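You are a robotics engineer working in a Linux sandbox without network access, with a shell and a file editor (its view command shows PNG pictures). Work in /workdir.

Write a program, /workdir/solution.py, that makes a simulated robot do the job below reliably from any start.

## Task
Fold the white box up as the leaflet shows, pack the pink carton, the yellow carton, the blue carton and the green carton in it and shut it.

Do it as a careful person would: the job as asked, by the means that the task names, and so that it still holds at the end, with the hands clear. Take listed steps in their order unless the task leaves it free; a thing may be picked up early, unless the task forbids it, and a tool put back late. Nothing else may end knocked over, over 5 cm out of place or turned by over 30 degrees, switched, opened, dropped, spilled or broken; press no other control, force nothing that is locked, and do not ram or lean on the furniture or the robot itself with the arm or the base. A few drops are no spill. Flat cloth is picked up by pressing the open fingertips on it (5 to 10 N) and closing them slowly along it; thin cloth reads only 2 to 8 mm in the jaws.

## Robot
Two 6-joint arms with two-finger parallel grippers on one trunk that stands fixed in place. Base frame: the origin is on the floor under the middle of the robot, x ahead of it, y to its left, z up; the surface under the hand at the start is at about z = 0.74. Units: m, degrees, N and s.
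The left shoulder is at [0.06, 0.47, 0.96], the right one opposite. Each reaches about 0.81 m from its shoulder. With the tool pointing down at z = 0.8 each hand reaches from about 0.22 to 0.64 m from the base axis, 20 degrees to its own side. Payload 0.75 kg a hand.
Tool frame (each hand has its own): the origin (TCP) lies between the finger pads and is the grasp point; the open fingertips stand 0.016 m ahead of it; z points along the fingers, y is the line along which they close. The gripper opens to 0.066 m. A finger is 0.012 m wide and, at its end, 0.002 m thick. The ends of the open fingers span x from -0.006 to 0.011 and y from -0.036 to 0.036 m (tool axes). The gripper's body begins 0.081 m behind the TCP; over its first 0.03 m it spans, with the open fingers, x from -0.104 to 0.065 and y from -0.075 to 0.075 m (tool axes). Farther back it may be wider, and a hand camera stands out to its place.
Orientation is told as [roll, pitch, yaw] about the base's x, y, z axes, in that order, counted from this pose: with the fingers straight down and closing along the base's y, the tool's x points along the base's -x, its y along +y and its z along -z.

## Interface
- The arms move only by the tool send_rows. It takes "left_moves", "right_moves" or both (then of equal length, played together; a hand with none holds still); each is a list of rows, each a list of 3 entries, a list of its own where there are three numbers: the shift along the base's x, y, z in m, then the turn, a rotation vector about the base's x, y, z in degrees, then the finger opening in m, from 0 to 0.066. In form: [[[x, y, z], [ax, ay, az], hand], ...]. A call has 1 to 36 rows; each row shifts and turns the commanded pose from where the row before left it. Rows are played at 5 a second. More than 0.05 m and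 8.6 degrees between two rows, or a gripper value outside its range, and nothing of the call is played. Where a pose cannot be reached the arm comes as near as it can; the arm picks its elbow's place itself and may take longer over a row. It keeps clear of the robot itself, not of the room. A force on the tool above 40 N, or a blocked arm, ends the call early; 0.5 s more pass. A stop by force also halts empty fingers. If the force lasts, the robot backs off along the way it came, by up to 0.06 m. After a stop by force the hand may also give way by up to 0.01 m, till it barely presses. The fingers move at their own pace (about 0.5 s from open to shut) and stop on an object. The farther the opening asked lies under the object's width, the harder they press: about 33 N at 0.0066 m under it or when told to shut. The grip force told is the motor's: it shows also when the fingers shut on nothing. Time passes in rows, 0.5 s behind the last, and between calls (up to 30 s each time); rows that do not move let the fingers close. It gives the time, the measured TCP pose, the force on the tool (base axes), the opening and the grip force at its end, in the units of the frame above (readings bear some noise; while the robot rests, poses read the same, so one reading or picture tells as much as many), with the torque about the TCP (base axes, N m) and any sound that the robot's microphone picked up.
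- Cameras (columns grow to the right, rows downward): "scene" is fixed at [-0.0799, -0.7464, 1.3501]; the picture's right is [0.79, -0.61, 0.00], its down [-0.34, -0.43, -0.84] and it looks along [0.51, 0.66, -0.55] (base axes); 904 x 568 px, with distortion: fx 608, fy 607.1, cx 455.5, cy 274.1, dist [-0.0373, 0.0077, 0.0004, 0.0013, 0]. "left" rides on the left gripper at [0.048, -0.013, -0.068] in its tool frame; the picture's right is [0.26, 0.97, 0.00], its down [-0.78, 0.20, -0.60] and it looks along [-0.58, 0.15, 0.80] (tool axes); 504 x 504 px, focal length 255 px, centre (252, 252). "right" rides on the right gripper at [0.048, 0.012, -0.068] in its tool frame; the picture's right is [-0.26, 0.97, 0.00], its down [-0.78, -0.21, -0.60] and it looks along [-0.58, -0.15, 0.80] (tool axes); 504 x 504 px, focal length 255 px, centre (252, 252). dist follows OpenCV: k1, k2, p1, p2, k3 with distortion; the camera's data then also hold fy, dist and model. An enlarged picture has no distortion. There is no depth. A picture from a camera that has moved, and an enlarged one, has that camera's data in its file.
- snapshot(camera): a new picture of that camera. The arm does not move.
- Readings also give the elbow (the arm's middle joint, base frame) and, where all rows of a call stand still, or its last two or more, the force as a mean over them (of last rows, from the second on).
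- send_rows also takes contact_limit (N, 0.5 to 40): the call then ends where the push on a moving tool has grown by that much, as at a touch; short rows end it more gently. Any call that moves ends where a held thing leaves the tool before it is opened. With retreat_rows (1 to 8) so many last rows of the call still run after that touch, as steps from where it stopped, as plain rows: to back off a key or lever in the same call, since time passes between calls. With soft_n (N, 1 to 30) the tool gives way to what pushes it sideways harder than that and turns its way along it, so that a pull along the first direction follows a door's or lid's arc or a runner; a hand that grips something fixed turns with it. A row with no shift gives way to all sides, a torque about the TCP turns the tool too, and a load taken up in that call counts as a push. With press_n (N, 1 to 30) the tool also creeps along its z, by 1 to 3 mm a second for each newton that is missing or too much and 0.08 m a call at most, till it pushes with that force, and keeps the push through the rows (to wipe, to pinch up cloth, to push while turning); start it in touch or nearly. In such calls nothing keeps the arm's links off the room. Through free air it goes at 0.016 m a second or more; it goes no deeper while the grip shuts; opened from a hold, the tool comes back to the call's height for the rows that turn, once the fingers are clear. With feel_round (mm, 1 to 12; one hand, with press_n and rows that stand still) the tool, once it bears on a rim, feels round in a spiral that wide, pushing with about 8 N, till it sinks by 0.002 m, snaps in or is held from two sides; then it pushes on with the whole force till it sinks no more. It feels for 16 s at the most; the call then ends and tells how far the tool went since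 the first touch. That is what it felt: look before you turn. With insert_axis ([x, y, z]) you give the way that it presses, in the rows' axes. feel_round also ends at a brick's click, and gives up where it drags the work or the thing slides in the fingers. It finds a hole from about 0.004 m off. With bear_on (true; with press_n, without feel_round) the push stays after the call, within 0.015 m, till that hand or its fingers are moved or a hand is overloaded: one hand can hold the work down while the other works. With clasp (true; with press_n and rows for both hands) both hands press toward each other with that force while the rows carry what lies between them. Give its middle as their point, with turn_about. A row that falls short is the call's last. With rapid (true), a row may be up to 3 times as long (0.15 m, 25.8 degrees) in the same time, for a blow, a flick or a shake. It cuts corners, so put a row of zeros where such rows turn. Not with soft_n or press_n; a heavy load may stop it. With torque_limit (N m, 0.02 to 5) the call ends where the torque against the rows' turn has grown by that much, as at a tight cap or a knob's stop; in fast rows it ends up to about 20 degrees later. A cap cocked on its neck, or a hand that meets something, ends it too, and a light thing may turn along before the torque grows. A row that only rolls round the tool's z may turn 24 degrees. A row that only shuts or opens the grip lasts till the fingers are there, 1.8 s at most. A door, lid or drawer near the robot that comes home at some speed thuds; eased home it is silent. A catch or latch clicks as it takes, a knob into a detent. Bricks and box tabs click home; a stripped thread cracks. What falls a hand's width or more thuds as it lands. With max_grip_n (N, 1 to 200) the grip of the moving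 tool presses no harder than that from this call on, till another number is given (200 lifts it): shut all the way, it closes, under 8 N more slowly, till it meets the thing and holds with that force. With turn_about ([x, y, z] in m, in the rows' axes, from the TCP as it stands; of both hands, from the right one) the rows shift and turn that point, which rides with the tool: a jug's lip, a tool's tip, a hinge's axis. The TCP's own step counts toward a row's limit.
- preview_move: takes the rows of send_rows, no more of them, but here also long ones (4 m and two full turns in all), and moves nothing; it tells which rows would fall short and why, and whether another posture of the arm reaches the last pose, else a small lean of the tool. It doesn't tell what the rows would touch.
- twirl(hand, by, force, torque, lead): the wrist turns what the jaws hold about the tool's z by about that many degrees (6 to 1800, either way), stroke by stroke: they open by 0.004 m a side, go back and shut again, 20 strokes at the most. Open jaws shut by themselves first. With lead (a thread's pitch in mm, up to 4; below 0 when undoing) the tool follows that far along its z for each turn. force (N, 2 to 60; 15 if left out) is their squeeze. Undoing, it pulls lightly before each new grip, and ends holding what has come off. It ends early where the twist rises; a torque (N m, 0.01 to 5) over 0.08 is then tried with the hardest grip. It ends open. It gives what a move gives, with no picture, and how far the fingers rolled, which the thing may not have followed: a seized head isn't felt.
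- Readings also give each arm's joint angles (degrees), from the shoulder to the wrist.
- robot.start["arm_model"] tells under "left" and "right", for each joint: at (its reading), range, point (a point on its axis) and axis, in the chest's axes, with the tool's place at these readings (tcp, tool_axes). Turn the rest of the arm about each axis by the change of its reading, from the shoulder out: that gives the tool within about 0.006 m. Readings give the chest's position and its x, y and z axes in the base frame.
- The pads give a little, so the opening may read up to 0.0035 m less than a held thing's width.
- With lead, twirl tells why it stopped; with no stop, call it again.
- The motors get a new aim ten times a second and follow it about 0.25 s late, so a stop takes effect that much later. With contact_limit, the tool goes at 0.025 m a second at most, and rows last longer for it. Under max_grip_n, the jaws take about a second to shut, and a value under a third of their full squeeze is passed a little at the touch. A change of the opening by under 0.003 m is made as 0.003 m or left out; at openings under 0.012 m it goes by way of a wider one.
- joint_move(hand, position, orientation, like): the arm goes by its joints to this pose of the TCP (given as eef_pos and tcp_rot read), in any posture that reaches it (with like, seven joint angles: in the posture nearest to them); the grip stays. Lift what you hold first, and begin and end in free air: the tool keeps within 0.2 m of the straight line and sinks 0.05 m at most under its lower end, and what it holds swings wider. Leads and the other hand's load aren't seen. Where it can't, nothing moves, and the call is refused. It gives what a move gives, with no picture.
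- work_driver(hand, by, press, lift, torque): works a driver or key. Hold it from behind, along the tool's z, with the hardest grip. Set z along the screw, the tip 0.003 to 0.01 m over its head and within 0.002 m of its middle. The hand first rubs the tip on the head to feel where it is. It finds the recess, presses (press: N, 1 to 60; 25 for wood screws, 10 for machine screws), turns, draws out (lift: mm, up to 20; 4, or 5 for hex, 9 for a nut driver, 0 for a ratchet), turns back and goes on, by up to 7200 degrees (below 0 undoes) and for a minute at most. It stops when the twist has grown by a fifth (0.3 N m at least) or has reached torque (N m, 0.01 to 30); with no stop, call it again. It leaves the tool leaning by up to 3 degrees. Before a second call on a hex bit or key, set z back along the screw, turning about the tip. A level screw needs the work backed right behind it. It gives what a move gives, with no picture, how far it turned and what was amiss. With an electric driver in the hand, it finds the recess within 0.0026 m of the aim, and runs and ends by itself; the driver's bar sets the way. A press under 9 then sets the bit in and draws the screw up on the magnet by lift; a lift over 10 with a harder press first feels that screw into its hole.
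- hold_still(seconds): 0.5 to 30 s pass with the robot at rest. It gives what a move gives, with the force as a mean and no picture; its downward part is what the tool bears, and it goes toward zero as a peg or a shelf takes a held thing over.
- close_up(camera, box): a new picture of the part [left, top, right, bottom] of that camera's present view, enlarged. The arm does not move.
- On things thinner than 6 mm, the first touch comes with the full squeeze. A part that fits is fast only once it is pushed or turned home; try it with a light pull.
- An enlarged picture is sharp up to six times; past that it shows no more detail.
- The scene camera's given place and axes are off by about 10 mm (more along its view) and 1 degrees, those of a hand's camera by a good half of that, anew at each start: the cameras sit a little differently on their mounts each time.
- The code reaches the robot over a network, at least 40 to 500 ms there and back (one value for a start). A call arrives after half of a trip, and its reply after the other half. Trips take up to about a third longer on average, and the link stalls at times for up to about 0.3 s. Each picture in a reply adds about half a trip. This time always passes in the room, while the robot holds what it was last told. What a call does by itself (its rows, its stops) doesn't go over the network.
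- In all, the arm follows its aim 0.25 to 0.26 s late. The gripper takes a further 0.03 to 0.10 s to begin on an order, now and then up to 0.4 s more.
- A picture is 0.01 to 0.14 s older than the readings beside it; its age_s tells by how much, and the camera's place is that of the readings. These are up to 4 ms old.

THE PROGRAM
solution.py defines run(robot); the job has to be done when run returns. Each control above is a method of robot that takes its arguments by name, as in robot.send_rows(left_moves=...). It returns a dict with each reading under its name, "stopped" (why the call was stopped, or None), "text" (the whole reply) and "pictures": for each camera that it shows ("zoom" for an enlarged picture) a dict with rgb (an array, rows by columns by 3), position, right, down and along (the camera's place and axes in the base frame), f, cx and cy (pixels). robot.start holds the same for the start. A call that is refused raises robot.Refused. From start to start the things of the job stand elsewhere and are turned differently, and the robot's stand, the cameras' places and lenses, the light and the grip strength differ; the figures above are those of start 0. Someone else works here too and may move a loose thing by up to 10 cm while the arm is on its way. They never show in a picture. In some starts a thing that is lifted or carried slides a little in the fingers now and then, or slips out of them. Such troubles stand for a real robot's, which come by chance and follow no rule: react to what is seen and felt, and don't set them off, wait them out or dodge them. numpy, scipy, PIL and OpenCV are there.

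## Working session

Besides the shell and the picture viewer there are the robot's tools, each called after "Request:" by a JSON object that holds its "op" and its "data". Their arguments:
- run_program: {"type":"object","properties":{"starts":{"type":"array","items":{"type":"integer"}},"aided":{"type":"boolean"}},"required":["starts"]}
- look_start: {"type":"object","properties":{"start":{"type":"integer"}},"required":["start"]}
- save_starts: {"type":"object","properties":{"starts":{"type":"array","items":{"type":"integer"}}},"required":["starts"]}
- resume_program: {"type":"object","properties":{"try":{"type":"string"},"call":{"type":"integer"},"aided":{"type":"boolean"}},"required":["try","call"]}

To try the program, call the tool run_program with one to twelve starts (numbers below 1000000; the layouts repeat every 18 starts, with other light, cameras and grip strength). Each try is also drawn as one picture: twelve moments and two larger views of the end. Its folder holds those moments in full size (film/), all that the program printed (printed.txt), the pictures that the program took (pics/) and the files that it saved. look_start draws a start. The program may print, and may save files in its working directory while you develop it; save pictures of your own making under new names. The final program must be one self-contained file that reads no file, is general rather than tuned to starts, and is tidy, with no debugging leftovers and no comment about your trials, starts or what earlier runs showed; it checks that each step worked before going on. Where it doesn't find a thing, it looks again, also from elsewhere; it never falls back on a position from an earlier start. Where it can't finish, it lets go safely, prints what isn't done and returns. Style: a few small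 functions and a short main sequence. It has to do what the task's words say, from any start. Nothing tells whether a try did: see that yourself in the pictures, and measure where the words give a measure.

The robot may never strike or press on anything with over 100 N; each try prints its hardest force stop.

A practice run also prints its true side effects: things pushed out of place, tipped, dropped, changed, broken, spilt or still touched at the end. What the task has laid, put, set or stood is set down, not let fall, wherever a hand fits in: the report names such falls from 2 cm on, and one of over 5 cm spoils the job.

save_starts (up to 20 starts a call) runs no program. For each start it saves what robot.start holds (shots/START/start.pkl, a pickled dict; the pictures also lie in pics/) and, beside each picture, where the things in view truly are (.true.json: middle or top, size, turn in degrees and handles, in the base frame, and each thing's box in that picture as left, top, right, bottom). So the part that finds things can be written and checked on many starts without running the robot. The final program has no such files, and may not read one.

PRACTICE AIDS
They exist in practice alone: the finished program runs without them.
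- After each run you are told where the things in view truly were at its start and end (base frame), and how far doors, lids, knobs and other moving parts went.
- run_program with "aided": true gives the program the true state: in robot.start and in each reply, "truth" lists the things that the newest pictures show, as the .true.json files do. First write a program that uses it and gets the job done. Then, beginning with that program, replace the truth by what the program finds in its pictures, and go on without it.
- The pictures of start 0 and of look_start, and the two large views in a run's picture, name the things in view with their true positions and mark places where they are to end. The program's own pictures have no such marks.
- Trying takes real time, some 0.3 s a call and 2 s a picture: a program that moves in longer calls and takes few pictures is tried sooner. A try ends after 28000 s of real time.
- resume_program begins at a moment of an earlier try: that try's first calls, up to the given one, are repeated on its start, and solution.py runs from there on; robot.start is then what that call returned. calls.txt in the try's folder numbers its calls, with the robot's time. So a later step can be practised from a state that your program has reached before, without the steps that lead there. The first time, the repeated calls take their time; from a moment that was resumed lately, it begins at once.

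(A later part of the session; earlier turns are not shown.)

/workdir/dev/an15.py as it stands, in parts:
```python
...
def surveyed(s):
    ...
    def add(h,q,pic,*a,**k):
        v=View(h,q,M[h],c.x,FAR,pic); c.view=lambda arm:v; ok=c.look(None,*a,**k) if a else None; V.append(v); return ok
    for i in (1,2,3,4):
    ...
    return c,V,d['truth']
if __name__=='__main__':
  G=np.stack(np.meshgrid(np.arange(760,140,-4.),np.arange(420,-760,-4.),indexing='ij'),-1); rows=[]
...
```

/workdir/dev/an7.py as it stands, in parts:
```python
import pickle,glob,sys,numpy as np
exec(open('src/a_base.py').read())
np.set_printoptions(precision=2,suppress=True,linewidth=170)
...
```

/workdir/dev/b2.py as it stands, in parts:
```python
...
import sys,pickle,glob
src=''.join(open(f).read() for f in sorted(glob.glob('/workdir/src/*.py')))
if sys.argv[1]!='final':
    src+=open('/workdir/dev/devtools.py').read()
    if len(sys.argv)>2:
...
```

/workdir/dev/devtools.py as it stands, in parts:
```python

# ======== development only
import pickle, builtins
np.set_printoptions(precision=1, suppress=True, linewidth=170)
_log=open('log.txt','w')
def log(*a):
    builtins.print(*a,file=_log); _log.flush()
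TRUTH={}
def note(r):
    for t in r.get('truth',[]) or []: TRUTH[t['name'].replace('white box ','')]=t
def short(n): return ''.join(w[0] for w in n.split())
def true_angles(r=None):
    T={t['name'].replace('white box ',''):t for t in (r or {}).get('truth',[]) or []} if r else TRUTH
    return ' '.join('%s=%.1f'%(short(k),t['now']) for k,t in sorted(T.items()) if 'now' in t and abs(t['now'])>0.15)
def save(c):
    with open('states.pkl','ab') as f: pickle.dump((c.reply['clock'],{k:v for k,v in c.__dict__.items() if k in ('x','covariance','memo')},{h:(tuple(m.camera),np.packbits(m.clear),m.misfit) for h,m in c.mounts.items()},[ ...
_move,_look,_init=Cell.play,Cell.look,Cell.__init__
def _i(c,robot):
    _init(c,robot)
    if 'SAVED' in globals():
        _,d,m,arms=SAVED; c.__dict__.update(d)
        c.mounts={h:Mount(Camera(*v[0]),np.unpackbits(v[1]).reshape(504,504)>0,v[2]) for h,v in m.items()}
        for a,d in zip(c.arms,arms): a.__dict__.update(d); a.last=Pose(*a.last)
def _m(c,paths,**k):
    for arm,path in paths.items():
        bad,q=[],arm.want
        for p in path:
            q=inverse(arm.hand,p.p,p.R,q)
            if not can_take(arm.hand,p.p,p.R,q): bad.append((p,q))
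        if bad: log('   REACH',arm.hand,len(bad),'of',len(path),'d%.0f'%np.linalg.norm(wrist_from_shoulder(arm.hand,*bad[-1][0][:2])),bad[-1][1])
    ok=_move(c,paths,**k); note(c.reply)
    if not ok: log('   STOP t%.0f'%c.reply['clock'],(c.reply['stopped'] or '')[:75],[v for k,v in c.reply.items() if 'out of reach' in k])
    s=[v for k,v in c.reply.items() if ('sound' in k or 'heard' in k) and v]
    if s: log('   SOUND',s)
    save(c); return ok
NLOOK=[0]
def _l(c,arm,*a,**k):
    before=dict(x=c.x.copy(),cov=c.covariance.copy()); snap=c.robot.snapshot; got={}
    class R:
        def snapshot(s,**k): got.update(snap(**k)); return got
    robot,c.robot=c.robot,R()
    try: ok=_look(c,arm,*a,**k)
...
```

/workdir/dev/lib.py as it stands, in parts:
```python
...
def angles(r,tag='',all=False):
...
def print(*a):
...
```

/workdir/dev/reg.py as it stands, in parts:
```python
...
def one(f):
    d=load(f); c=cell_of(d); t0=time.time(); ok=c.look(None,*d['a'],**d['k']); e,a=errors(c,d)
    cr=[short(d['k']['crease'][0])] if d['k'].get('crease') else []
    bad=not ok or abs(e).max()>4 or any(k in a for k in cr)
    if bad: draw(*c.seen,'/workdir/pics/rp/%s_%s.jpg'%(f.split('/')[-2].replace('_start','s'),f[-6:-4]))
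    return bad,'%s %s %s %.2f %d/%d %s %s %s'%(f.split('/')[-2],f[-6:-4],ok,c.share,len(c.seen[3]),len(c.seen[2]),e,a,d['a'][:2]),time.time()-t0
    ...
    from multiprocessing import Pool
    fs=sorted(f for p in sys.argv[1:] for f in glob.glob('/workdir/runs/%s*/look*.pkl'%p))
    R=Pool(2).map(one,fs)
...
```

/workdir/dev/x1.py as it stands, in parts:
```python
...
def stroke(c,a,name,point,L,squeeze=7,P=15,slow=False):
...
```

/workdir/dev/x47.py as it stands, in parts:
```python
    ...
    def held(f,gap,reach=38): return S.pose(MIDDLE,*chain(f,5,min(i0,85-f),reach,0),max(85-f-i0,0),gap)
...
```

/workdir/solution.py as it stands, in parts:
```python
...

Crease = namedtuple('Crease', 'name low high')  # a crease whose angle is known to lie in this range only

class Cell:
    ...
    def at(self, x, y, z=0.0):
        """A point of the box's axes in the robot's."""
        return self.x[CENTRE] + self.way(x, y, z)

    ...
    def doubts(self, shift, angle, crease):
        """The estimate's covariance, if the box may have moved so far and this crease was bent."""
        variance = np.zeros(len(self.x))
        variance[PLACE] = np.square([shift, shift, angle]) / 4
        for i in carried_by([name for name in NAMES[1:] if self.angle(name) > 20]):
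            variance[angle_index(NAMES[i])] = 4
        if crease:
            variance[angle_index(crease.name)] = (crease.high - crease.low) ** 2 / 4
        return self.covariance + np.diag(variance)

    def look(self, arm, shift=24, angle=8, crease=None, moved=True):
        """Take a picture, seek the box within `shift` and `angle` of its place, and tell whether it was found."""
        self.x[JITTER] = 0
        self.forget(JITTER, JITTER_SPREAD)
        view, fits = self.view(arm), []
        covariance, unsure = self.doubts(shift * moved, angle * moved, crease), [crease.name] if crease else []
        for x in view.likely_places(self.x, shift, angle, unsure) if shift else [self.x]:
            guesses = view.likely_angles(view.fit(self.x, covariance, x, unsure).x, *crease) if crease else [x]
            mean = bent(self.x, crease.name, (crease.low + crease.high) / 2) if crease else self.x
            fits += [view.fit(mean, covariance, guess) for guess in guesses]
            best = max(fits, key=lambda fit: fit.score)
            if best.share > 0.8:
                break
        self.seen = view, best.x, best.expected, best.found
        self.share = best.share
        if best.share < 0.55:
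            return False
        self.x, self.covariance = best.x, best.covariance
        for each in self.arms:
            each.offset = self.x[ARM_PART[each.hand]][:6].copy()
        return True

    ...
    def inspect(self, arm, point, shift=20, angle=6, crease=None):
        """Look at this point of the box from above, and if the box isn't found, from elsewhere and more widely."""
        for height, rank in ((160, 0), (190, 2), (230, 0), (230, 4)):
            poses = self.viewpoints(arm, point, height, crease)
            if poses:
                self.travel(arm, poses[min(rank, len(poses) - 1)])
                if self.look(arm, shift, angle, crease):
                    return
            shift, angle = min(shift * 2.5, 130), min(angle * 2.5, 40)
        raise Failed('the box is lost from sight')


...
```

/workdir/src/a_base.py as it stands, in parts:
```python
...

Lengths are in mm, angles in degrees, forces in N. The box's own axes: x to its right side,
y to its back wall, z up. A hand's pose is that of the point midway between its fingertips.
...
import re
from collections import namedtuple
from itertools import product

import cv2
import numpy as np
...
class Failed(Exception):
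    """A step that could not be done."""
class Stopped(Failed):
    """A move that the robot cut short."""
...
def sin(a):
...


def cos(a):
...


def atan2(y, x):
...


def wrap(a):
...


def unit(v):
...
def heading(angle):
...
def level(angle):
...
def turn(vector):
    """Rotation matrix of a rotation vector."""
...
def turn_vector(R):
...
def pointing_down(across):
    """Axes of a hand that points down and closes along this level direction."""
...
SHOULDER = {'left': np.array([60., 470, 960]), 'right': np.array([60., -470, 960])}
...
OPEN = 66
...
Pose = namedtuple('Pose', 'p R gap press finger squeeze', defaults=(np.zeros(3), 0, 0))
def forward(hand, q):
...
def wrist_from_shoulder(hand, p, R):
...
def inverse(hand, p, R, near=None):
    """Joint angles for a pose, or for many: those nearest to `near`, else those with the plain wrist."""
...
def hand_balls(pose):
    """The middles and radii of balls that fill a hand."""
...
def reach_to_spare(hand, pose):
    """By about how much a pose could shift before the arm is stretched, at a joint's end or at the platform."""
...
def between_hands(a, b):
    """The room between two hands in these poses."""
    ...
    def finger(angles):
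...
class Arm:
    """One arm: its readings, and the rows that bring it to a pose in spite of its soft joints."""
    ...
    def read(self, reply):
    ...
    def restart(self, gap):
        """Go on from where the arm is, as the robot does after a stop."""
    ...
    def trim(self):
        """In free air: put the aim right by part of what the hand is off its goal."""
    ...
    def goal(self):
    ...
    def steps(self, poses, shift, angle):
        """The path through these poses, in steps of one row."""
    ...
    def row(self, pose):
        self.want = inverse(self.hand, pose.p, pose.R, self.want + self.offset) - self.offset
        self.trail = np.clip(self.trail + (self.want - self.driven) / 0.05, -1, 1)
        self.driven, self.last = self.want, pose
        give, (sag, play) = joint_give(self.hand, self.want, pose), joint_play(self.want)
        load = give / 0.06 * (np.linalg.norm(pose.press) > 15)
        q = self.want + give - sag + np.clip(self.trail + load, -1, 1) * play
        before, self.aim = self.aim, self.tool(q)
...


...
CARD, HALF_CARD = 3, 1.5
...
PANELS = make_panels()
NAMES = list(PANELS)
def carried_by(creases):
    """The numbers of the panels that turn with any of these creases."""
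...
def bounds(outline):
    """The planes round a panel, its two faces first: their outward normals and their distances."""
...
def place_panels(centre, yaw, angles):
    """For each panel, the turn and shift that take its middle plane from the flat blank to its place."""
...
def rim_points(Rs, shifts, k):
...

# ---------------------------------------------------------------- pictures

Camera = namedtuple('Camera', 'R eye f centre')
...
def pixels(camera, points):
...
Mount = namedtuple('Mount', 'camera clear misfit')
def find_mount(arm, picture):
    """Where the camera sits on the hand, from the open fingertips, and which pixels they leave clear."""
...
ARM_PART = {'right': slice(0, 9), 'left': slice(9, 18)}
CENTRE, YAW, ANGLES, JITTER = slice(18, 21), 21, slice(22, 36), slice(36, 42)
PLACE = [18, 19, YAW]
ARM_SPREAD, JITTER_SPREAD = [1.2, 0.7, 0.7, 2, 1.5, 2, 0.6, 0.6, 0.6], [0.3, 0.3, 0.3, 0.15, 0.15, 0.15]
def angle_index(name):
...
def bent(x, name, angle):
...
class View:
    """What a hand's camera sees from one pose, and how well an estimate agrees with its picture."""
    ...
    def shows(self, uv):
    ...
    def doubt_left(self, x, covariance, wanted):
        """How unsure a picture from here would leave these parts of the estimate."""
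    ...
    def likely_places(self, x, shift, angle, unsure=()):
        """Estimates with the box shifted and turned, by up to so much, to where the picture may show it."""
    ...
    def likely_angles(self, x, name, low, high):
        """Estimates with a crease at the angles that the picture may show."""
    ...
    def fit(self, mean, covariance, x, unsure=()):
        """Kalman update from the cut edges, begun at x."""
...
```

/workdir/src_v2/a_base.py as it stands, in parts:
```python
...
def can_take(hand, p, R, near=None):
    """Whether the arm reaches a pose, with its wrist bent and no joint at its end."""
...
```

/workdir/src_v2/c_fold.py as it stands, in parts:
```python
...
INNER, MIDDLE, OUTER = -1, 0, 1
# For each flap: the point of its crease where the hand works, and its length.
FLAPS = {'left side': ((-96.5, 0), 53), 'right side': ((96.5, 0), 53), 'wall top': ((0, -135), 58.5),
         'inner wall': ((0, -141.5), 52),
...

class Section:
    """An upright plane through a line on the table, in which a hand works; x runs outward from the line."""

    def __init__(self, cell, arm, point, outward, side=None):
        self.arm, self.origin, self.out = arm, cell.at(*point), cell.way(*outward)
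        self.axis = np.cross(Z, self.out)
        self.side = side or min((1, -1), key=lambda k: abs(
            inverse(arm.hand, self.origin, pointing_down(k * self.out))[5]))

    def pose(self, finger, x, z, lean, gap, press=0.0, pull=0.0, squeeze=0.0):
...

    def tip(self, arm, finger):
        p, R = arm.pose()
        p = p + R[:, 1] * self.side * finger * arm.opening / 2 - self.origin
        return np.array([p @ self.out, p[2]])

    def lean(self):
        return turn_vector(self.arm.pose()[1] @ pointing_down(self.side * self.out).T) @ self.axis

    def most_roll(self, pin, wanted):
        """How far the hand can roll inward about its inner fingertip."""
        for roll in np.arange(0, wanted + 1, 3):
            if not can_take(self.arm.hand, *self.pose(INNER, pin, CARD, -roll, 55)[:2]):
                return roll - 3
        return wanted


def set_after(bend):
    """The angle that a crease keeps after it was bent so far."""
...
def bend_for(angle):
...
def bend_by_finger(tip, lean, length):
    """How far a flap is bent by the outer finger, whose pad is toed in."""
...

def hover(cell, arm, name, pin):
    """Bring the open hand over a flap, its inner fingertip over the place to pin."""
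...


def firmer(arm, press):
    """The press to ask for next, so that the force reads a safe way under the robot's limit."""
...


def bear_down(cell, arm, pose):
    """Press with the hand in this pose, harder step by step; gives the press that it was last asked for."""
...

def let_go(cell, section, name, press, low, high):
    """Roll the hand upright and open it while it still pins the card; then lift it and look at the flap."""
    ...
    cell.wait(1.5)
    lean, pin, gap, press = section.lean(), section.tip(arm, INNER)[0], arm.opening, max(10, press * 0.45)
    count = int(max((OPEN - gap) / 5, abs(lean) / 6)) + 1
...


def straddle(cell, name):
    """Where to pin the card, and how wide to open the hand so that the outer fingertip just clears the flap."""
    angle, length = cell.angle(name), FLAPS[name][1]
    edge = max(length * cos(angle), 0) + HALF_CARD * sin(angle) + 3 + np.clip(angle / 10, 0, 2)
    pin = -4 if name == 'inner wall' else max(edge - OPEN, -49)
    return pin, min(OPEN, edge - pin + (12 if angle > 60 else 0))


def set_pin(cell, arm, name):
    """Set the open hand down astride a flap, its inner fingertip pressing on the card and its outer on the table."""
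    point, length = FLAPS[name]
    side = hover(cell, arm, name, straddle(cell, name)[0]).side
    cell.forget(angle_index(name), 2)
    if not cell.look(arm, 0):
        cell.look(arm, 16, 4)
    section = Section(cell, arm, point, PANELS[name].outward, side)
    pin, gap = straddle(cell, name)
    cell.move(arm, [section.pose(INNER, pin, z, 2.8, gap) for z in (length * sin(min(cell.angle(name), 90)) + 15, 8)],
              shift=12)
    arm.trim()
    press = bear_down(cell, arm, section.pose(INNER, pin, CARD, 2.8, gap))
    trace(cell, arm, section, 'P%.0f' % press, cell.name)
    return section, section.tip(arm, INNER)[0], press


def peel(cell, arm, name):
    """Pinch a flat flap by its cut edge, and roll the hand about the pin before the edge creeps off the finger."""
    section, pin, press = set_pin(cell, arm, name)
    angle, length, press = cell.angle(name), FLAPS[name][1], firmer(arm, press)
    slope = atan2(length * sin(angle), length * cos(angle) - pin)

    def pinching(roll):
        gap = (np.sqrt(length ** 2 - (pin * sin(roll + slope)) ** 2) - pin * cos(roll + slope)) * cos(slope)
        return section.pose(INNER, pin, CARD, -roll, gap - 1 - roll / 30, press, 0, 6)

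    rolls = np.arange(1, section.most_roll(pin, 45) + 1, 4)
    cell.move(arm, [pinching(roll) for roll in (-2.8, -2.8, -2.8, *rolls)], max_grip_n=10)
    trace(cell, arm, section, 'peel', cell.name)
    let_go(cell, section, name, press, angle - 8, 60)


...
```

```bash
cd /workdir && python3 - <<'E'
p='src/a_base.py'; s=open(p).read()
s=s.replace('''from collections import namedtuple
from itertools import product
''','''from collections import namedtuple
from functools import reduce
from itertools import product
''')
s=s.replace('''        self.want = inverse(self.hand, pose.p, pose.R, self.want + self.offset) - self.offset
''','''        wrist = wrist_from_shoulder(self.hand, pose.p, pose.R)
        p = pose.p - wrist * max(0, 1 - 598 / np.linalg.norm(wrist))
        self.want = inverse(self.hand, p, pose.R, self.want + self.offset) - self.offset
''')
open(p,'w').write(s)
E
cat > src/b_cell.py <<'E'


Crease = namedtuple('Crease', 'name low high')  # a crease whose angle is known to lie in this range only
PARK = {'left': Pose(np.array([300., 300, 950]), pointing_down(level(50)), OPEN),
        'right': Pose(np.array([310., -420, 950]), pointing_down(level(90)), OPEN)}


class Cell:
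    """The robot's two arms, and what it knows of the box and of the things round it."""

    def __init__(self, robot):
        self.robot = robot
        self.reply = robot.hold_still(seconds=0.5)
        self.left, self.right = self.arms = [Arm(hand, self.reply) for hand in ('left', 'right')]
        self.mounts, self.obstacles, self.table_edge, self.cartons = {}, [], 0, {}
        self.clicks, self.sight, self.fit = 0, None, None
        self.x = np.zeros(JITTER.stop)
        self.x[CENTRE], self.x[YAW] = (370, -190, 740), 180
        self.covariance = np.diag(np.square(ARM_SPREAD * 2 + [1, 1, 2, 1] + [0.2] * 14 + JITTER_SPREAD))

    def at(self, x, y, z=0.0):
        """A point of the box's axes in the robot's."""
        return self.x[CENTRE] + self.way(x, y, z)

    def way(self, x, y, z=0.0):
        return turn(Z * self.x[YAW]) @ np.array([x, y, z], float)

    def angle(self, name):
        return self.x[angle_index(name)]

    def rims(self):
        return rim_points(*place_panels(self.x[CENTRE], self.x[YAW], self.x[ANGLES]), slice(None, None, 9))

    def expect(self, name, angle, spread):
        self.forget(angle_index(name), spread)
        self.x[angle_index(name)] = angle

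    def forget(self, index, spread):
        for i, s in np.broadcast(np.arange(len(self.x))[index], spread):
            self.covariance[i], self.covariance[:, i] = 0, 0
            self.covariance[i, i] = s * s

    def clearance(self, points):
        """How far these points are from the things that stand about."""
        return reduce(np.minimum, (reduce(np.maximum, (points @ normal - distance for normal, distance in planes))
                                   for planes in self.obstacles), np.full(points.shape[:-1], 200.))

    def room(self, arm, pose):
        """By about how much a pose could shift and still be taken; one that presses needs the table under it."""
        middles, radii = hand_balls(pose)
        on_table = pose.p[..., 0] + pose.R[..., 0, 1] * pose.finger * pose.gap / 2 - self.table_edge
        return np.min([reach_to_spare(arm.hand, pose), (self.clearance(middles) - radii).min(-1),
                       on_table + 200 * (not pose.press.any())], 0)

    def other(self, arm):
        return self.left if arm is self.right else self.right

    def note(self, reply):
        self.reply = reply
        self.clicks += sum(str(value).count('click') for key, value in reply.items() if 'sound' in key)
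        for arm in self.arms:
            arm.read(reply)

    def wait(self, seconds):
        self.note(self.robot.hold_still(seconds=seconds))

    def move(self, arm, poses, shift=28, angle=5.5, **options):
        """Go through these poses; tells whether the hand kept what it held."""
        rows = []
        for offset, spin, gap in map(arm.row, arm.steps(poses, shift, angle)):
            n = 1 + int(max(np.linalg.norm(offset) / 0.048, np.linalg.norm(spin) / 8.3))
            rows += [[(offset / n).tolist(), (spin / n).tolist(), gap]] * n
        for i in range(0, len(rows), 36):
            self.note(self.robot.send_rows(**{arm.hand + '_moves': rows[i:i + 36]}, **options))
            if self.reply['stopped'] or 'out of reach' in self.reply['text']:
                self.recover(arm)
                return False
        return True

    def recover(self, moved):
        """A stop ends what both arms were told. If only a grip was lost, the other hand presses again."""
        stopped, other = self.reply['stopped'], self.other(moved)
        holding = other.goal()
        for arm in self.arms if stopped else [moved]:
            arm.restart(arm.last.gap)
        if not stopped or 'held thing' not in stopped:
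            raise Stopped(f'the {moved.hand} hand cannot get where it is needed')
        if holding.press.any():
            self.move(other, [holding])

    def travel(self, arm, pose, margin=15):
        """Up over the box, across by the joints, and down to a pose in free air."""
        def above(step, height):
            middles, radii = hand_balls(step)
            return step._replace(p=step.p + Z * max(0, height - (middles[:, 2] - radii).min()), press=np.zeros(3))

        def path(height):
            start, end = above(arm.goal(), height), above(pose, height)
            q0, q1 = inverse(arm.hand, start.p, start.R, arm.want), inverse(arm.hand, end.p, end.R)
            return [start] + [above(Pose(*forward(arm.hand, q), pose.gap), height)
                              for q in np.linspace(q0, q1, int(abs(q1 - q0).max() / 12) + 2)[1:]]

        lowest = max(self.rims()[:, 2].max(), self.x[CENTRE][2] + 55) + margin
        across = max(map(path, lowest + np.array([0, 30, 60])),
                     key=lambda steps: min([8] + [self.room(arm, step) for step in steps[1:-1]]))
        kept = self.move(arm, across + [pose], shift=38, angle=7)
        if kept:
            arm.trim()
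        return kept

    def park(self, arm):
        if np.linalg.norm(arm.goal().p - PARK[arm.hand].p) > 60:
            self.travel(arm, PARK[arm.hand])

    def view(self, arm, picture=None):
        picture = picture or self.robot.snapshot(camera=arm.hand)['pictures'][arm.hand]
        known = self.mounts.get(arm.hand)
        if not known or known.misfit > 3.5 and arm.opening > OPEN - 1:
            self.mounts[arm.hand] = min(filter(None, [known, find_mount(arm, picture)]), key=lambda m: m.misfit)
        return View(arm.hand, arm.q, self.mounts[arm.hand], self.x, self.other(arm).pose(), picture)

    def doubts(self, shift, angle, crease):
        """The estimate's covariance, if the box may have moved so far and this crease was bent."""
        variance = np.zeros(len(self.x))
        variance[PLACE] = np.square([shift, shift, angle]) / 4
        for i in carried_by([name for name in NAMES[1:] if self.angle(name) > 20]):
            variance[angle_index(NAMES[i])] = 4
        if crease:
            variance[angle_index(crease.name)] = (crease.high - crease.low) ** 2 / 4
        return self.covariance + np.diag(variance)

    def look(self, arm, shift=24, angle=8, crease=None, moved=True, least=0.55, picture=None):
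        """Take a picture, seek the box within `shift` and `angle` of its place, and tell whether it was found."""
        self.x[JITTER] = 0
        self.forget(JITTER, JITTER_SPREAD)
        self.sight = view = self.view(arm, picture)
        covariance, unsure = self.doubts(shift * moved, angle * moved, crease), [crease.name] if crease else []
        fits = []
        for x in view.likely_places(self.x, shift, angle, unsure):
            guesses = view.likely_angles(view.fit(self.x, covariance, x, unsure).x, *crease) if crease else [x]
            mean = bent(self.x, crease.name, (crease.low + crease.high) / 2) if crease else self.x
            fits += [view.fit(mean, covariance, guess) for guess in guesses]
            self.fit = max(fits, key=lambda fit: fit.score)
            if self.fit.share > 0.8:
                break
        if self.fit.share < least:
            return False
        self.x, self.covariance = self.fit.x, self.fit.covariance
        for each in self.arms:
            each.offset = self.x[ARM_PART[each.hand]][:6].copy()
        return True

    def confirm(self, arm):
        """Look at the box from just above where the hand is about to work."""
        if not self.look(arm, 7, 2, least=0.42):
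            raise Failed('the box is not where it was')

    def most_telling(self, arm, poses, covariance, wanted, guesses):
        """Those poses that have room, in the order of the doubt that a picture from there would leave."""
        other, choices = self.other(arm).pose(), []
        for pose in poses:
            if self.room(arm, pose) > 8 and between_hands(pose, other) > 35:
                q = inverse(arm.hand, pose.p, pose.R)
                view = View(arm.hand, q - arm.offset, self.mounts[arm.hand], self.x, other)
                doubt = max(view.doubt_left(x, covariance, wanted) for x in guesses)
                choices.append((doubt + abs(q - arm.q).max() / 100, pose))
        return [pose for _, pose in sorted(choices, key=lambda choice: choice[0])]

    def viewpoints(self, arm, point, height, crease):
        wanted = PLACE + [angle_index(crease.name)] * 2 if crease else PLACE
        guesses = [bent(self.x, crease.name, a) for a in np.linspace(crease.low, crease.high, 3)] if crease else [self.x]
        axes = [turn(Z * spin) @ pointing_down(unit(arm.goal().R[:, 1] * [1, 1, 0])) for spin in (0, 70, -70)]
        poses = [Pose(self.at(*point, height) + R[:, 0] * 30 + (dx, dy, 0), R, OPEN)
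                 for R, dx, dy in product(axes, (-80, 0, 80), (-80, 0, 80))]
        return self.most_telling(arm, poses, self.doubts(20, 6, crease), wanted, guesses)

    def inspect(self, point=(0, 0), shift=20, angle=6, crease=None):
        """Look at this point of the box from above, and if the box isn't found, from elsewhere and more widely."""
        for height, rank in ((160, 0), (190, 2), (230, 0), (230, 4), (260, 8)):
            poses = self.viewpoints(self.right, point, height, crease)
            if poses:
                self.travel(self.right, poses[min(rank, len(poses) - 1)])
                if self.look(self.right, shift, angle, crease):
                    return
                shift, angle = min(shift * 2.5, 130), min(angle * 2.5, 40)
            point = np.multiply(point, 0.6)
        raise Failed('the box is lost from sight')

    def hands_off(self):
        """Let go of whatever the hands hold, and lift them clear."""
        for arm in self.arms:
            for _ in range(3):
                try:
                    pose = arm.pose()._replace(gap=min(OPEN, arm.opening + 14))
                    if pose.p[2] < self.x[CENTRE][2] + 150:
                        self.move(arm, [pose, pose, pose._replace(p=pose.p - pose.R[:, 2] * 45 + Z * 25)],
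                                  shift=12, max_grip_n=200)
                    self.park(arm)
                    break
                except Stopped:
                    self.wait(1)

    def repeat(self, stroke, done, tries, what, crease=None):
        """Make a stroke till its work is done; after a mishap, let go and look at the box afresh."""
        for _ in range(tries):
            if done():
                return
            try:
                stroke()
            except Failed as mishap:
                print(f'Trying again: {mishap}.')
                self.hands_off()
                self.inspect(np.multiply(PANELS[crease].crease, 0.6) if crease else (0, 0), 45, 12,
                             Crease(crease, 0, 115) if crease else None)
        if not done():
            raise Failed(what)
E
cat > src/b_room.py <<'E'


# ---------------------------------------------------------------- the table, and where on it the box has room

TABLE_GRID = np.stack(np.meshgrid(np.arange(200, 700, 4.), np.arange(-720, 400, 4.), indexing='ij'), -1)
PLACES = np.array(list(product(range(250, 481, 10), range(-320, -19, 10), range(140, 221, 8))), float)
SIDES = 'left side', 'right side'


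def carton_colours(rgb):
    """For each carton, in the order of packing, the pixels that have its colour."""
    red, green, blue = np.moveaxis(np.log(cv2.GaussianBlur(rgb, (0, 0), 0.8) + np.float32(12)), -1, 0)
    u, v, lit = red - green, blue - green, rgb.max(-1) > 40
    return {'pink': lit & (u > 0.25) & (v > 0.02), 'yellow': lit & (u + v < -0.42) & (u > -0.06) & (v < -0.55),
            'blue': lit & (v - u > 0.25) & (v > 0.05), 'green': lit & (u < -0.15) & (v < -0.1)}


def find_obstacles(cell, views):
    """What is lighter than the table, as planes that lean back like the leaflet; the board with the cartons is low."""
    points, raster = np.insert(TABLE_GRID, 2, cell.x[CENTRE][2], -1), np.zeros(TABLE_GRID.shape[:2], np.uint8)
    blank, light, coloured = raster.copy(), raster.copy(), raster.copy()
    for panel in PANELS.values():
        corners = np.array([cell.at(*corner)[:2] for corner in panel.outline]) - TABLE_GRID[0, 0]
        cv2.fillPoly(blank, [np.int32(corners[:, ::-1] / 4 + 0.5)], 1)
    open_table = (cv2.dilate(blank, np.ones((5, 5))) == 0) & (points[..., 0] > cell.table_edge)
    for view in views:
        camera = view.camera(cell.x)
        uv = np.float32(pixels(camera, points))
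        shown = open_table & view.shows(uv) & (np.linalg.norm(points - camera.eye, axis=-1) < 520)
        rgb = cv2.remap(view.rgb, uv[..., 0], uv[..., 1], cv2.INTER_LINEAR)
        if shown.sum() > 1500:
            light |= shown & (rgb[..., 0] > 1.42 * np.percentile(rgb[..., 0][shown], 35))
            coloured |= shown & np.any(list(carton_colours(rgb).values()), 0)
    mask = cv2.morphologyEx(light | coloured, cv2.MORPH_OPEN, np.ones((3, 3)))
    for contour in cv2.findContours(mask, cv2.RETR_EXTERNAL, cv2.CHAIN_APPROX_SIMPLE)[0]:
        if cv2.contourArea(contour) > 100:
            hull = cv2.approxPolyDP(cv2.convexHull(contour, clockwise=True), 1, True)[:, 0]
            normals, distances = bounds(hull[:, ::-1] * 4 + TABLE_GRID[0, 0])
            planes = [((normal + Z * 0.6) / 1.17, (distance + 2 + 0.6 * cell.x[CENTRE][2]) / 1.17)
                      for normal, distance in zip(normals[2:], distances[2:])]
            low = (cv2.fillPoly(raster.copy(), [hull], 1) & coloured).sum() > 40
            yield planes + [(Z, cell.x[CENTRE][2] + 33)] * int(low)


def calibrate(cell, arm):
    """Look at the flat blank in several postures, which tells how far the arm's joints are from their readings."""
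    views, wanted = [], [*range(JITTER.stop)[ARM_PART[arm.hand]][:6], CENTRE.stop - 1]
    for rank in range(8):
        poses = []
        for y, height, spin, lean in product((-200, -70, 70, 200, 320), (90, 160), (-110, -55, 0, 55, 110), (0, 25)):
            across = unit(np.cross(Z, cell.at(0, y) - SHOULDER[arm.hand]))
            poses.append(Pose(cell.at(0, y, height), turn(across * -lean) @ turn(Z * spin) @ pointing_down(across), OPEN))
        poses = cell.most_telling(arm, poses, cell.covariance, wanted, [cell.x])
        if not poses:
            raise Failed(f'the box is out of the {arm.hand} hand\'s reach')
        cell.travel(arm, poses[min(2 * (rank - len(views)), len(poses) - 1)])
        if cell.look(arm, 30, 8, moved=False):
            views.append(cell.sight)
            if len(views) == 4:
                return views
        else:
            cell.park(arm)
            cell.inspect((0, 60), 45, 12)
            cell.park(cell.right)
    raise Failed('the box cannot be made out')


def survey(cell):
    """Find the box, the arms' errors and what stands near."""
    pictures = cell.robot.start['pictures']
    cell.view(cell.left, pictures['left'])
    if not cell.look(cell.right, 160, 180, picture=pictures['right']):
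        for y in (-140, -60, -220):
            cell.travel(cell.right, Pose(np.array([360., y, 1000]), pointing_down(X), OPEN))
            if cell.look(cell.right, 160, 180):
                break
        else:
            raise Failed('the box is not to be seen')
    cell.table_edge = min(cell.at(x, 0)[0] for x in (-149.5, 149.5)) - 15
    views = []
    for arm, lookouts in ((cell.right, ((330, -380, 90), (330, -170, 90))), (cell.left, ((330, 40, 90), (400, 260, 20)))):
        cell.park(cell.other(arm))
        views += calibrate(cell, arm)
        for x, y, across in lookouts:
            cell.travel(arm, Pose(np.array([x, y, 990.]), pointing_down(level(across)), OPEN))
            views.append(cell.view(arm))
    cell.park(cell.left)
    cell.obstacles = list(find_obstacles(cell, views))


def along_with_box(cell, places, points):
    """Where these points come to if the box goes to each of these places, and how they turn."""
    Rs = Rotation.from_euler('z', places[:, 2:] - cell.x[YAW], degrees=True).as_matrix()
    return (points - cell.x[CENTRE]) @ Rs.swapaxes(1, 2) + np.insert(places[:, :2], 2, cell.x[CENTRE][2], 1)[:, None], Rs


def room_at(cell, places, needs):
    """The room that the hands would have for these poses with the box at each of these places."""
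    rooms = []
    for arm, pose in needs:
        points, Rs = along_with_box(cell, places, pose.p[None])
        rooms.append(cell.room(arm, pose._replace(p=points[:, 0], R=Rs @ pose.R)))
    return np.min(rooms, 0)


def grip_from_above(x, name, point, side):
    """Place and axes of a hand that holds a side wall or an ear at this point of the blank."""
    (Rs, shifts), k = place_panels(x[CENTRE], x[YAW], x[ANGLES]), NAMES.index(name)
    across, down = Rs[k][:, 2] * side, Rs[k][:, 0] * -np.sign(point[0])
    return Rs[k] @ (*point, 0) + shifts[k], np.column_stack([np.cross(across, down), across, down])


def handles(cell):
    """The ways of moving the box: by a raised side wall, or else with the fingertips on its base."""
    grips = [Pose(*grip_from_above(cell.x, name, (np.sign(PANELS[name].crease[0]) * 132, y), side), 30)
             for name, y, side in product(SIDES, (20, -45), (1, -1)) if cell.angle(name) > 55]
    return grips or [Pose(cell.at(x, 20, CARD), pointing_down(cell.way(0, side)), OPEN, -Z * 14)
                     for x, side in product((-60, 60), (1, -1))]


def best_move(cell, places, rooms):
    """The handle and the place, out of these, that give most room for the least way; and that room."""
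    here, arm = cell.x[PLACE], cell.right
    way = np.column_stack([places[:, :2] - here[:2], wrap(places[:, 2] - here[2])])
    cost = 0.02 * np.hypot(way[:, 0], way[:, 1]) + 0.06 * abs(way[:, 2])
    rooms = np.minimum(rooms, places[:, 0] - cell.table_edge - 30)
    for part, allowance in ((1, 0), (0.65, 10), (0.3, 20)):
        rims = along_with_box(cell, here + way * part, cell.rims())[0]
        rooms = np.minimum(rooms, cell.clearance(rims).min(-1) + allowance + 4)
    choices = []
    for grip in handles(cell):
        with_grip = np.minimum(rooms, np.minimum(room_at(cell, places, [(arm, grip)]), cell.room(arm, grip)) * 4)
        with_grip[abs(way[:, 2]) > (5 if grip.press.any() else 50)] = -np.inf
        score = np.minimum(with_grip, 24) - cost
        choices.append((score.max(), grip, (here + way)[score.argmax()], with_grip[score.argmax()]))
    return max(choices, key=lambda choice: choice[0])[1:]


def slide_box(cell, grip, place):
    """Take the box by this handle and slide it over the table to another place."""
    arm, start = cell.right, cell.x[PLACE]
    count = int(max(np.linalg.norm(place[:2] - start[:2]) / 12, abs(place[2] - start[2]) / 3)) + 2
    points, Rs = along_with_box(cell, np.linspace(start, place, count), grip.p[None])
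    path = [grip._replace(p=p, R=R @ grip.R, gap=OPEN * grip.press.any()) for p, R in zip(points[:, 0], Rs)]

    def lifted(pose, rise, gap):
        return Pose(pose.p - pose.R[:, 2] * rise, pose.R, gap)

    cell.park(cell.left)
    cell.travel(arm, lifted(grip, 50, OPEN))
    cell.confirm(arm)
    cell.move(arm, [lifted(grip, rise, grip.gap) for rise in (25, 0)], shift=12)
    cell.move(arm, path[:1], max_grip_n=20)
    cell.move(arm, path, shift=15)
    cell.x[PLACE] = place
    cell.move(arm, [lifted(path[-1], rise, grip.gap) for rise in (0, 0, 50)], max_grip_n=200)
    cell.inspect((0, 60), 36, 10)


def make_room(cell, plans):
    """Choose among the plans for a step; if the hands have no room for any, slide the box to where they have."""
    for moves in range(5):
        rooms = {key: room_at(cell, cell.x[PLACE][None], needs)[0] for key, needs in plans().items()}
        key = max(rooms, key=lambda key: min(rooms[key], 12))
        if rooms[key] > 4 or moves == 4:
            break
        grip, place, room = best_move(cell, PLACES, np.max([room_at(cell, PLACES, n) for n in plans().values()], 0))
        if room < rooms[key] + 5:
            break
        slide_box(cell, grip, place)
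    return key


def turn_box_round(cell):
    """Turn the box some way toward having its front on the left, where both hands reach it."""
    places = PLACES[PLACES[:, 2] == 180] * [1, 1, 0] + Z * (cell.x[YAW] + np.clip(wrap(180 - cell.x[YAW]), -40, 40))
    slide_box(cell, *best_move(cell, places, 24)[:2])
E
```

```text
(no output)
```

```bash
cd /workdir && python3 - <<'E'
p='src/c_fold.py'; s=open(p).read()
a=s.index("# For each flap: the point"); b=s.index("class Section")
s=s[:a]+'''# For each flap: the points of its crease where a hand may work, the best first, and its length.
FLAPS = {'left side': ([(-96.5, y) for y in (0, -55, 55)], 53), 'right side': ([(96.5, y) for y in (0, -55, 55)], 53),
         'left lid wing': ([(-92.2, y) for y in (222, 200)], 44.5), 'right lid wing': ([(92.2, y) for y in (222, 200)], 44.5),
         'lid flap': ([(x, 287.2) for x in (0, -50, 50)], 44.3), 'inner wall': ([(0, -141.5)], 52)}


'''+s[b:]
s=s.replace('''    def __init__(self, cell, arm, point, outward, side=None):
        self.arm, self.origin, self.out = arm, cell.at(*point), cell.way(*outward)
        self.axis = np.cross(Z, self.out)
        self.side = side or min((1, -1), key=lambda k: abs(
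            inverse(arm.hand, self.origin, pointing_down(k * self.out))[5]))
''','''    def __init__(self, cell, arm, point, outward, side):
        self.arm, self.point, self.side = arm, point, side
        self.origin, self.out = cell.at(*point), cell.way(*outward)
        self.axis = np.cross(Z, self.out)
''')
s=s.replace('''    def tip(self, arm, finger):
        p, R = arm.pose()
        p = p + R[:, 1] * self.side * finger * arm.opening / 2 - self.origin
        return np.array([p @ self.out, p[2]])
''','''    def tip(self, finger):
        pose = self.arm.pose()
        p = pose.p + pose.R[:, 1] * self.side * finger * pose.gap / 2 - self.origin
        return np.array([p @ self.out, p[2]])
''')
s=s.replace("self.arm.pose()[1] @","self.arm.pose().R @")
s=s.replace("if not can_take(self.arm.hand, *self.pose(INNER, pin, CARD, -roll, 55)[:2]):\n                return roll - 3","if reach_to_spare(self.arm.hand, self.pose(INNER, pin, CARD, -roll, 55)) < -4:\n                return max(roll - 3, 12)")
s=s.replace("section.tip(arm, ","section.tip(")
a=s.index("def hover"); b=s.index("def firmer")
s=s[:a]+s[b:]
a=s.index("def let_go")
s=s[:a]+'''def straddle(cell, name):
    """Where to pin the card, and how wide to open the hand so that the outer fingertip just clears the flap."""
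    angle, length = cell.angle(name), FLAPS[name][1]
    edge = max(length * cos(angle), 0) + HALF_CARD * sin(angle) + 3 + np.clip(angle / 10, 0, 2)
    pin = -4 if name == 'inner wall' else max(edge - OPEN, -49)
    return pin, min(OPEN, edge - pin + (12 if angle > 60 else 0))


def flap_plans(cell, name):
    arm, (pin, gap), plans = cell.right, straddle(cell, name), {}
    for point, side in product(FLAPS[name][0], (1, -1)):
        section = Section(cell, arm, point, PANELS[name].outward, side)
        plans[point, side] = [(arm, section.pose(INNER, pin, CARD, 2.8, gap, 20)),
                              (arm, section.pose(INNER, pin, CARD, -40 if pin > -40 else -27, 45))]
    return plans


def set_pin(cell, name):
    """Set the open hand down astride a flap, its inner fingertip pressing on the card and its outer on the table."""
    arm, (point, side) = cell.right, make_room(cell, lambda: flap_plans(cell, name))
    height = FLAPS[name][1] * sin(min(cell.angle(name), 90))
    section = Section(cell, arm, point, PANELS[name].outward, side)
    cell.travel(arm, section.pose(INNER, straddle(cell, name)[0], height + 25, 2.8, OPEN))
    cell.forget(angle_index(name), 2)
    cell.confirm(arm)
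    section, (pin, gap) = Section(cell, arm, point, PANELS[name].outward, side), straddle(cell, name)
    cell.move(arm, [section.pose(INNER, pin, z, 2.8, gap) for z in (height + 15, 8)], shift=12)
    arm.trim()
    press = bear_down(cell, arm, section.pose(INNER, pin, CARD, 2.8, gap))
    trace(cell, section, 'P%.0f' % press, name)
    return section, section.tip(INNER)[0], press


def let_go(cell, section, name, press, low, high):
    """Roll the hand upright and open it while it still pins the card; then lift it and look at the flap."""
    arm = section.arm
    cell.wait(1.5)
    lean, pin, gap, press = section.lean(), section.tip(INNER)[0], arm.opening, max(10, press * 0.45)
    count = int(max((OPEN - gap) / 5, abs(lean) / 6)) + 1
    cell.move(arm, [arm.goal()._replace(press=-Z * press)] + [
        section.pose(INNER, pin, CARD, lean * (1 - k), gap + (OPEN - gap) * k, press)
        for k in np.arange(1, count + 1) / count], shift=12, angle=7)
    cell.move(arm, [section.pose(INNER, pin, z, 0, OPEN) for z in (8, FLAPS[name][1] + 35)], shift=24, max_grip_n=200)
    cell.inspect(section.point, crease=Crease(name, max(low, 0), high))


def peel(cell, name):
    """Pinch a flat flap by its cut edge, and roll the hand about the pin before the edge creeps off the finger."""
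    section, pin, press = set_pin(cell, name)
    angle, length, press = cell.angle(name), FLAPS[name][1], firmer(section.arm, press)
    slope = atan2(length * sin(angle), length * cos(angle) - pin)

    def pinching(roll):
        gap = (np.sqrt(length ** 2 - (pin * sin(roll + slope)) ** 2) - pin * cos(roll + slope)) * cos(slope)
        return section.pose(INNER, pin, CARD, -roll, gap - 1 - roll / 30, press, 0, 6)

    rolls = np.arange(1, section.most_roll(pin, 45) + 1, 4)
    cell.move(section.arm, [pinching(roll) for roll in (-2.8, -2.8, -2.8, *rolls)], max_grip_n=10)
    trace(cell, section, 'peel', name)
    let_go(cell, section, name, press, angle - 8, 60)


def push_over(cell, name, bend):
    """Push a raised flap with the outer finger's pad up to this bend, leaning the hand after it."""
    section, pin, press = set_pin(cell, name)
    arm, angle, length, lean = section.arm, cell.angle(name), FLAPS[name][1], -2.8
    aim, roll, closed, reached = pin, section.most_roll(pin, 45 if pin > -40 else 27), 6, 0
    narrowest = max(0, (HALF_CARD * (1 + cos(bend)) - pin * sin(bend)) / sin(bend - roll))
    for _ in range(24):
        before, earlier, press = arm.opening, reached, firmer(arm, press)
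        gap = max(before - (min(closed, 8) if closed > 2 else 0), narrowest)
        pose = section.pose(INNER, aim, CARD, -lean, gap, press, 0, min(8, gap - narrowest + 1 + arm.grip / 5))
        grip = 22 if reached > 115 else 9 if closed > 2 else np.clip(11 - lean / 5, 3, 9)
        if not cell.move(arm, [pose] * (2 if lean < 0 else 1), angle=2.5, max_grip_n=grip):
            break
        slip, closed = section.tip(INNER)[0] - pin, before - arm.opening
        reached = bend_by_finger(section.tip(OUTER) - (min(slip, 0), 0), -lean, length)
        if reached > bend - 1.5 or (lean == roll and closed < 1 and reached < earlier + 1):
            break
        if lean > 15 and arm.force @ section.out < 13:
            aim = np.clip(aim - 0.7 * slip, pin - 14, pin + 2)
        lean = min(roll, max(lean, reached - 45) if closed > 2 else lean + 12)
    trace(cell, section, 'sw%.0f/%.0f/%.0f' % (reached, bend, press), name)
    let_go(cell, section, name, press, angle - 8, max(angle, set_after(reached + 25)) + 8)
    return reached


def fold_flap(cell, name, low, high, limit=172):
    """Fold a flap, by no more than `limit`, till it stays between these angles."""
    bend, strokes_to_limit = min(bend_for((low + high) / 2), limit), 0

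    def stroke():
        nonlocal bend, strokes_to_limit
        if cell.angle(name) < 24:
            return peel(cell, name)
        reached = push_over(cell, name, bend)
        strokes_to_limit += reached > limit - 6
        if reached > bend - 5:
            bend = min(max(bend, reached + ((low + high) / 2 - cell.angle(name)) / 0.65), limit)

    cell.repeat(stroke, lambda: cell.angle(name) >= low - 3 * strokes_to_limit, 14, f'the {name} is not folded', name)
'''
open(p,'w').write(s)
E
cat > src/d_walls.py <<'E'


# ---------------------------------------------------------------- the ears

EAR_BEND = 162


def leaning_out(cell, lean):
    """Axes of the left hand leaning out over the box's front, its fingers side by side along it."""
    return turn(cell.way(lean, 0)) @ pointing_down(cell.way(-1, 0))


def beside_ear(cell, name, rise=0.0, press=0.0):
    """The left hand's fingertips on the flat inner wall, away from this ear."""
    return Pose(cell.at(-55 * np.sign(PANELS[name].crease[0]), -176, CARD + rise), leaning_out(cell, 32), 50, -Z * press)


def on_ear(cell, name, angle, side, gap, rise=0.0):
    point = np.sign(PANELS[name].crease) * (130 + rise, 112.5)
    return Pose(*grip_from_above(bent(cell.x, name, angle), name, point, side), gap)


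def ear_plans(cell, name):
    pin, plans = beside_ear(cell, name, 0, 20), {}
    for side in (1, -1):
        poses = [on_ear(cell, name, angle, side, 24) for angle in np.linspace(cell.angle(name), EAR_BEND, 7)]
        plans[side] = [(cell.left, pin)] + [(cell.right, pose) for pose in poses]
    return plans


def swing_ear(cell, name):
    """Take an ear by its top edge and swing it about its crease, while the left hand holds the box down."""
    left, right, side = cell.left, cell.right, make_room(cell, lambda: ear_plans(cell, name))
    start, rest = cell.angle(name), set_after(EAR_BEND) - 8

    def hold(angle, gap, rise=0.0):
        return on_ear(cell, name, angle, side, gap, rise)

    cell.travel(right, hold(start, OPEN, 50))
    cell.confirm(right)
    cell.travel(left, beside_ear(cell, name, 12))
    cell.move(left, [beside_ear(cell, name, 0, press) for press in (2, 22)])
    cell.move(right, [hold(start, 24, rise) for rise in (30, 0)], shift=12)
    cell.move(right, [hold(start, 0)], max_grip_n=10)
    cell.move(right, [hold(angle, 0) for angle in np.linspace(start, EAR_BEND, 20)], angle=7)
    etrace(cell, right, name, hold(EAR_BEND, 0))
    cell.wait(2)
    cell.move(right, [hold(angle, 0) for angle in np.linspace(EAR_BEND, rest, 9)], angle=7)
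    cell.move(right, [hold(rest, 16), hold(rest, 16), hold(rest, 16, 40)], max_grip_n=200)
    cell.move(left, [beside_ear(cell, name, rise) for rise in (0, 20)])
    cell.park(left)
    cell.inspect(np.multiply(PANELS[name].crease, 0.4), crease=Crease(name, start, 110))


def fold_ear(cell, name):
    cell.repeat(lambda: swing_ear(cell, name), lambda: cell.angle(name) > 82, 4, f'the {name} is not folded in', name)


# ---------------------------------------------------------------- the front wall

def front_section(cell):
    return Section(cell, cell.left, (-52, -81.5), (0, -1), 1)


def on_base(cell, rise=0.0, press=0.0):
    """The right hand's fingertips on the base, the hand leaning out of the left one's way."""
    return Pose(cell.at(0, 25, CARD + 2 + rise), leaning_out(cell, -25), 40, -Z * press)


def on_inner_wall(cell, front, gap, reach=38):
    """The left hand holding the inner wall's edge, with the front wall at this angle."""
    slope = front + 5 + min(cell.angle('inner wall'), 85 - front)
    place = 60 * heading(front) + reach * heading(slope) + (0, HALF_CARD)
    return front_section(cell).pose(MIDDLE, *place, 90 - slope, gap)


def under_front_wall(cell, front, off=0.0):
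    """The left hand's outer fingertip on the front wall's outer face, or so far out from it."""
    place = 46 * heading(front) + HALF_CARD * heading(front - 90) + (off, HALF_CARD)
    return front_section(cell).pose(OUTER, *place, 30 + front / 3.1, OPEN, pull=0 if off else 3)


def rolling(cell, angle, press=0.0):
    """The left hand's inner fingertip on the inner wall at this angle from upright, its outer behind the front wall."""
    inner = np.array([-2, 57]) + np.interp(angle, (58, 100), (35, 41)) * heading(90 + angle)
    x, z = np.array([2.5, min(46, inner[1])]) - inner
    return front_section(cell).pose(INNER, *inner, atan2(-z, x), np.hypot(x, z), press)


def over_wall_top(cell, x, z, gap=0, press=0.0, y=-76):
    """The right hand over the front wall, leaning away from the left one."""
    return Pose(cell.at(x, y, z), turn(cell.way(0, 6)) @ leaning_out(cell, -6), gap, -Z * press)


def hold_base(cell, poses):
    """Make room for these poses of the hands, pin the base with the right one, and bring the left one near."""
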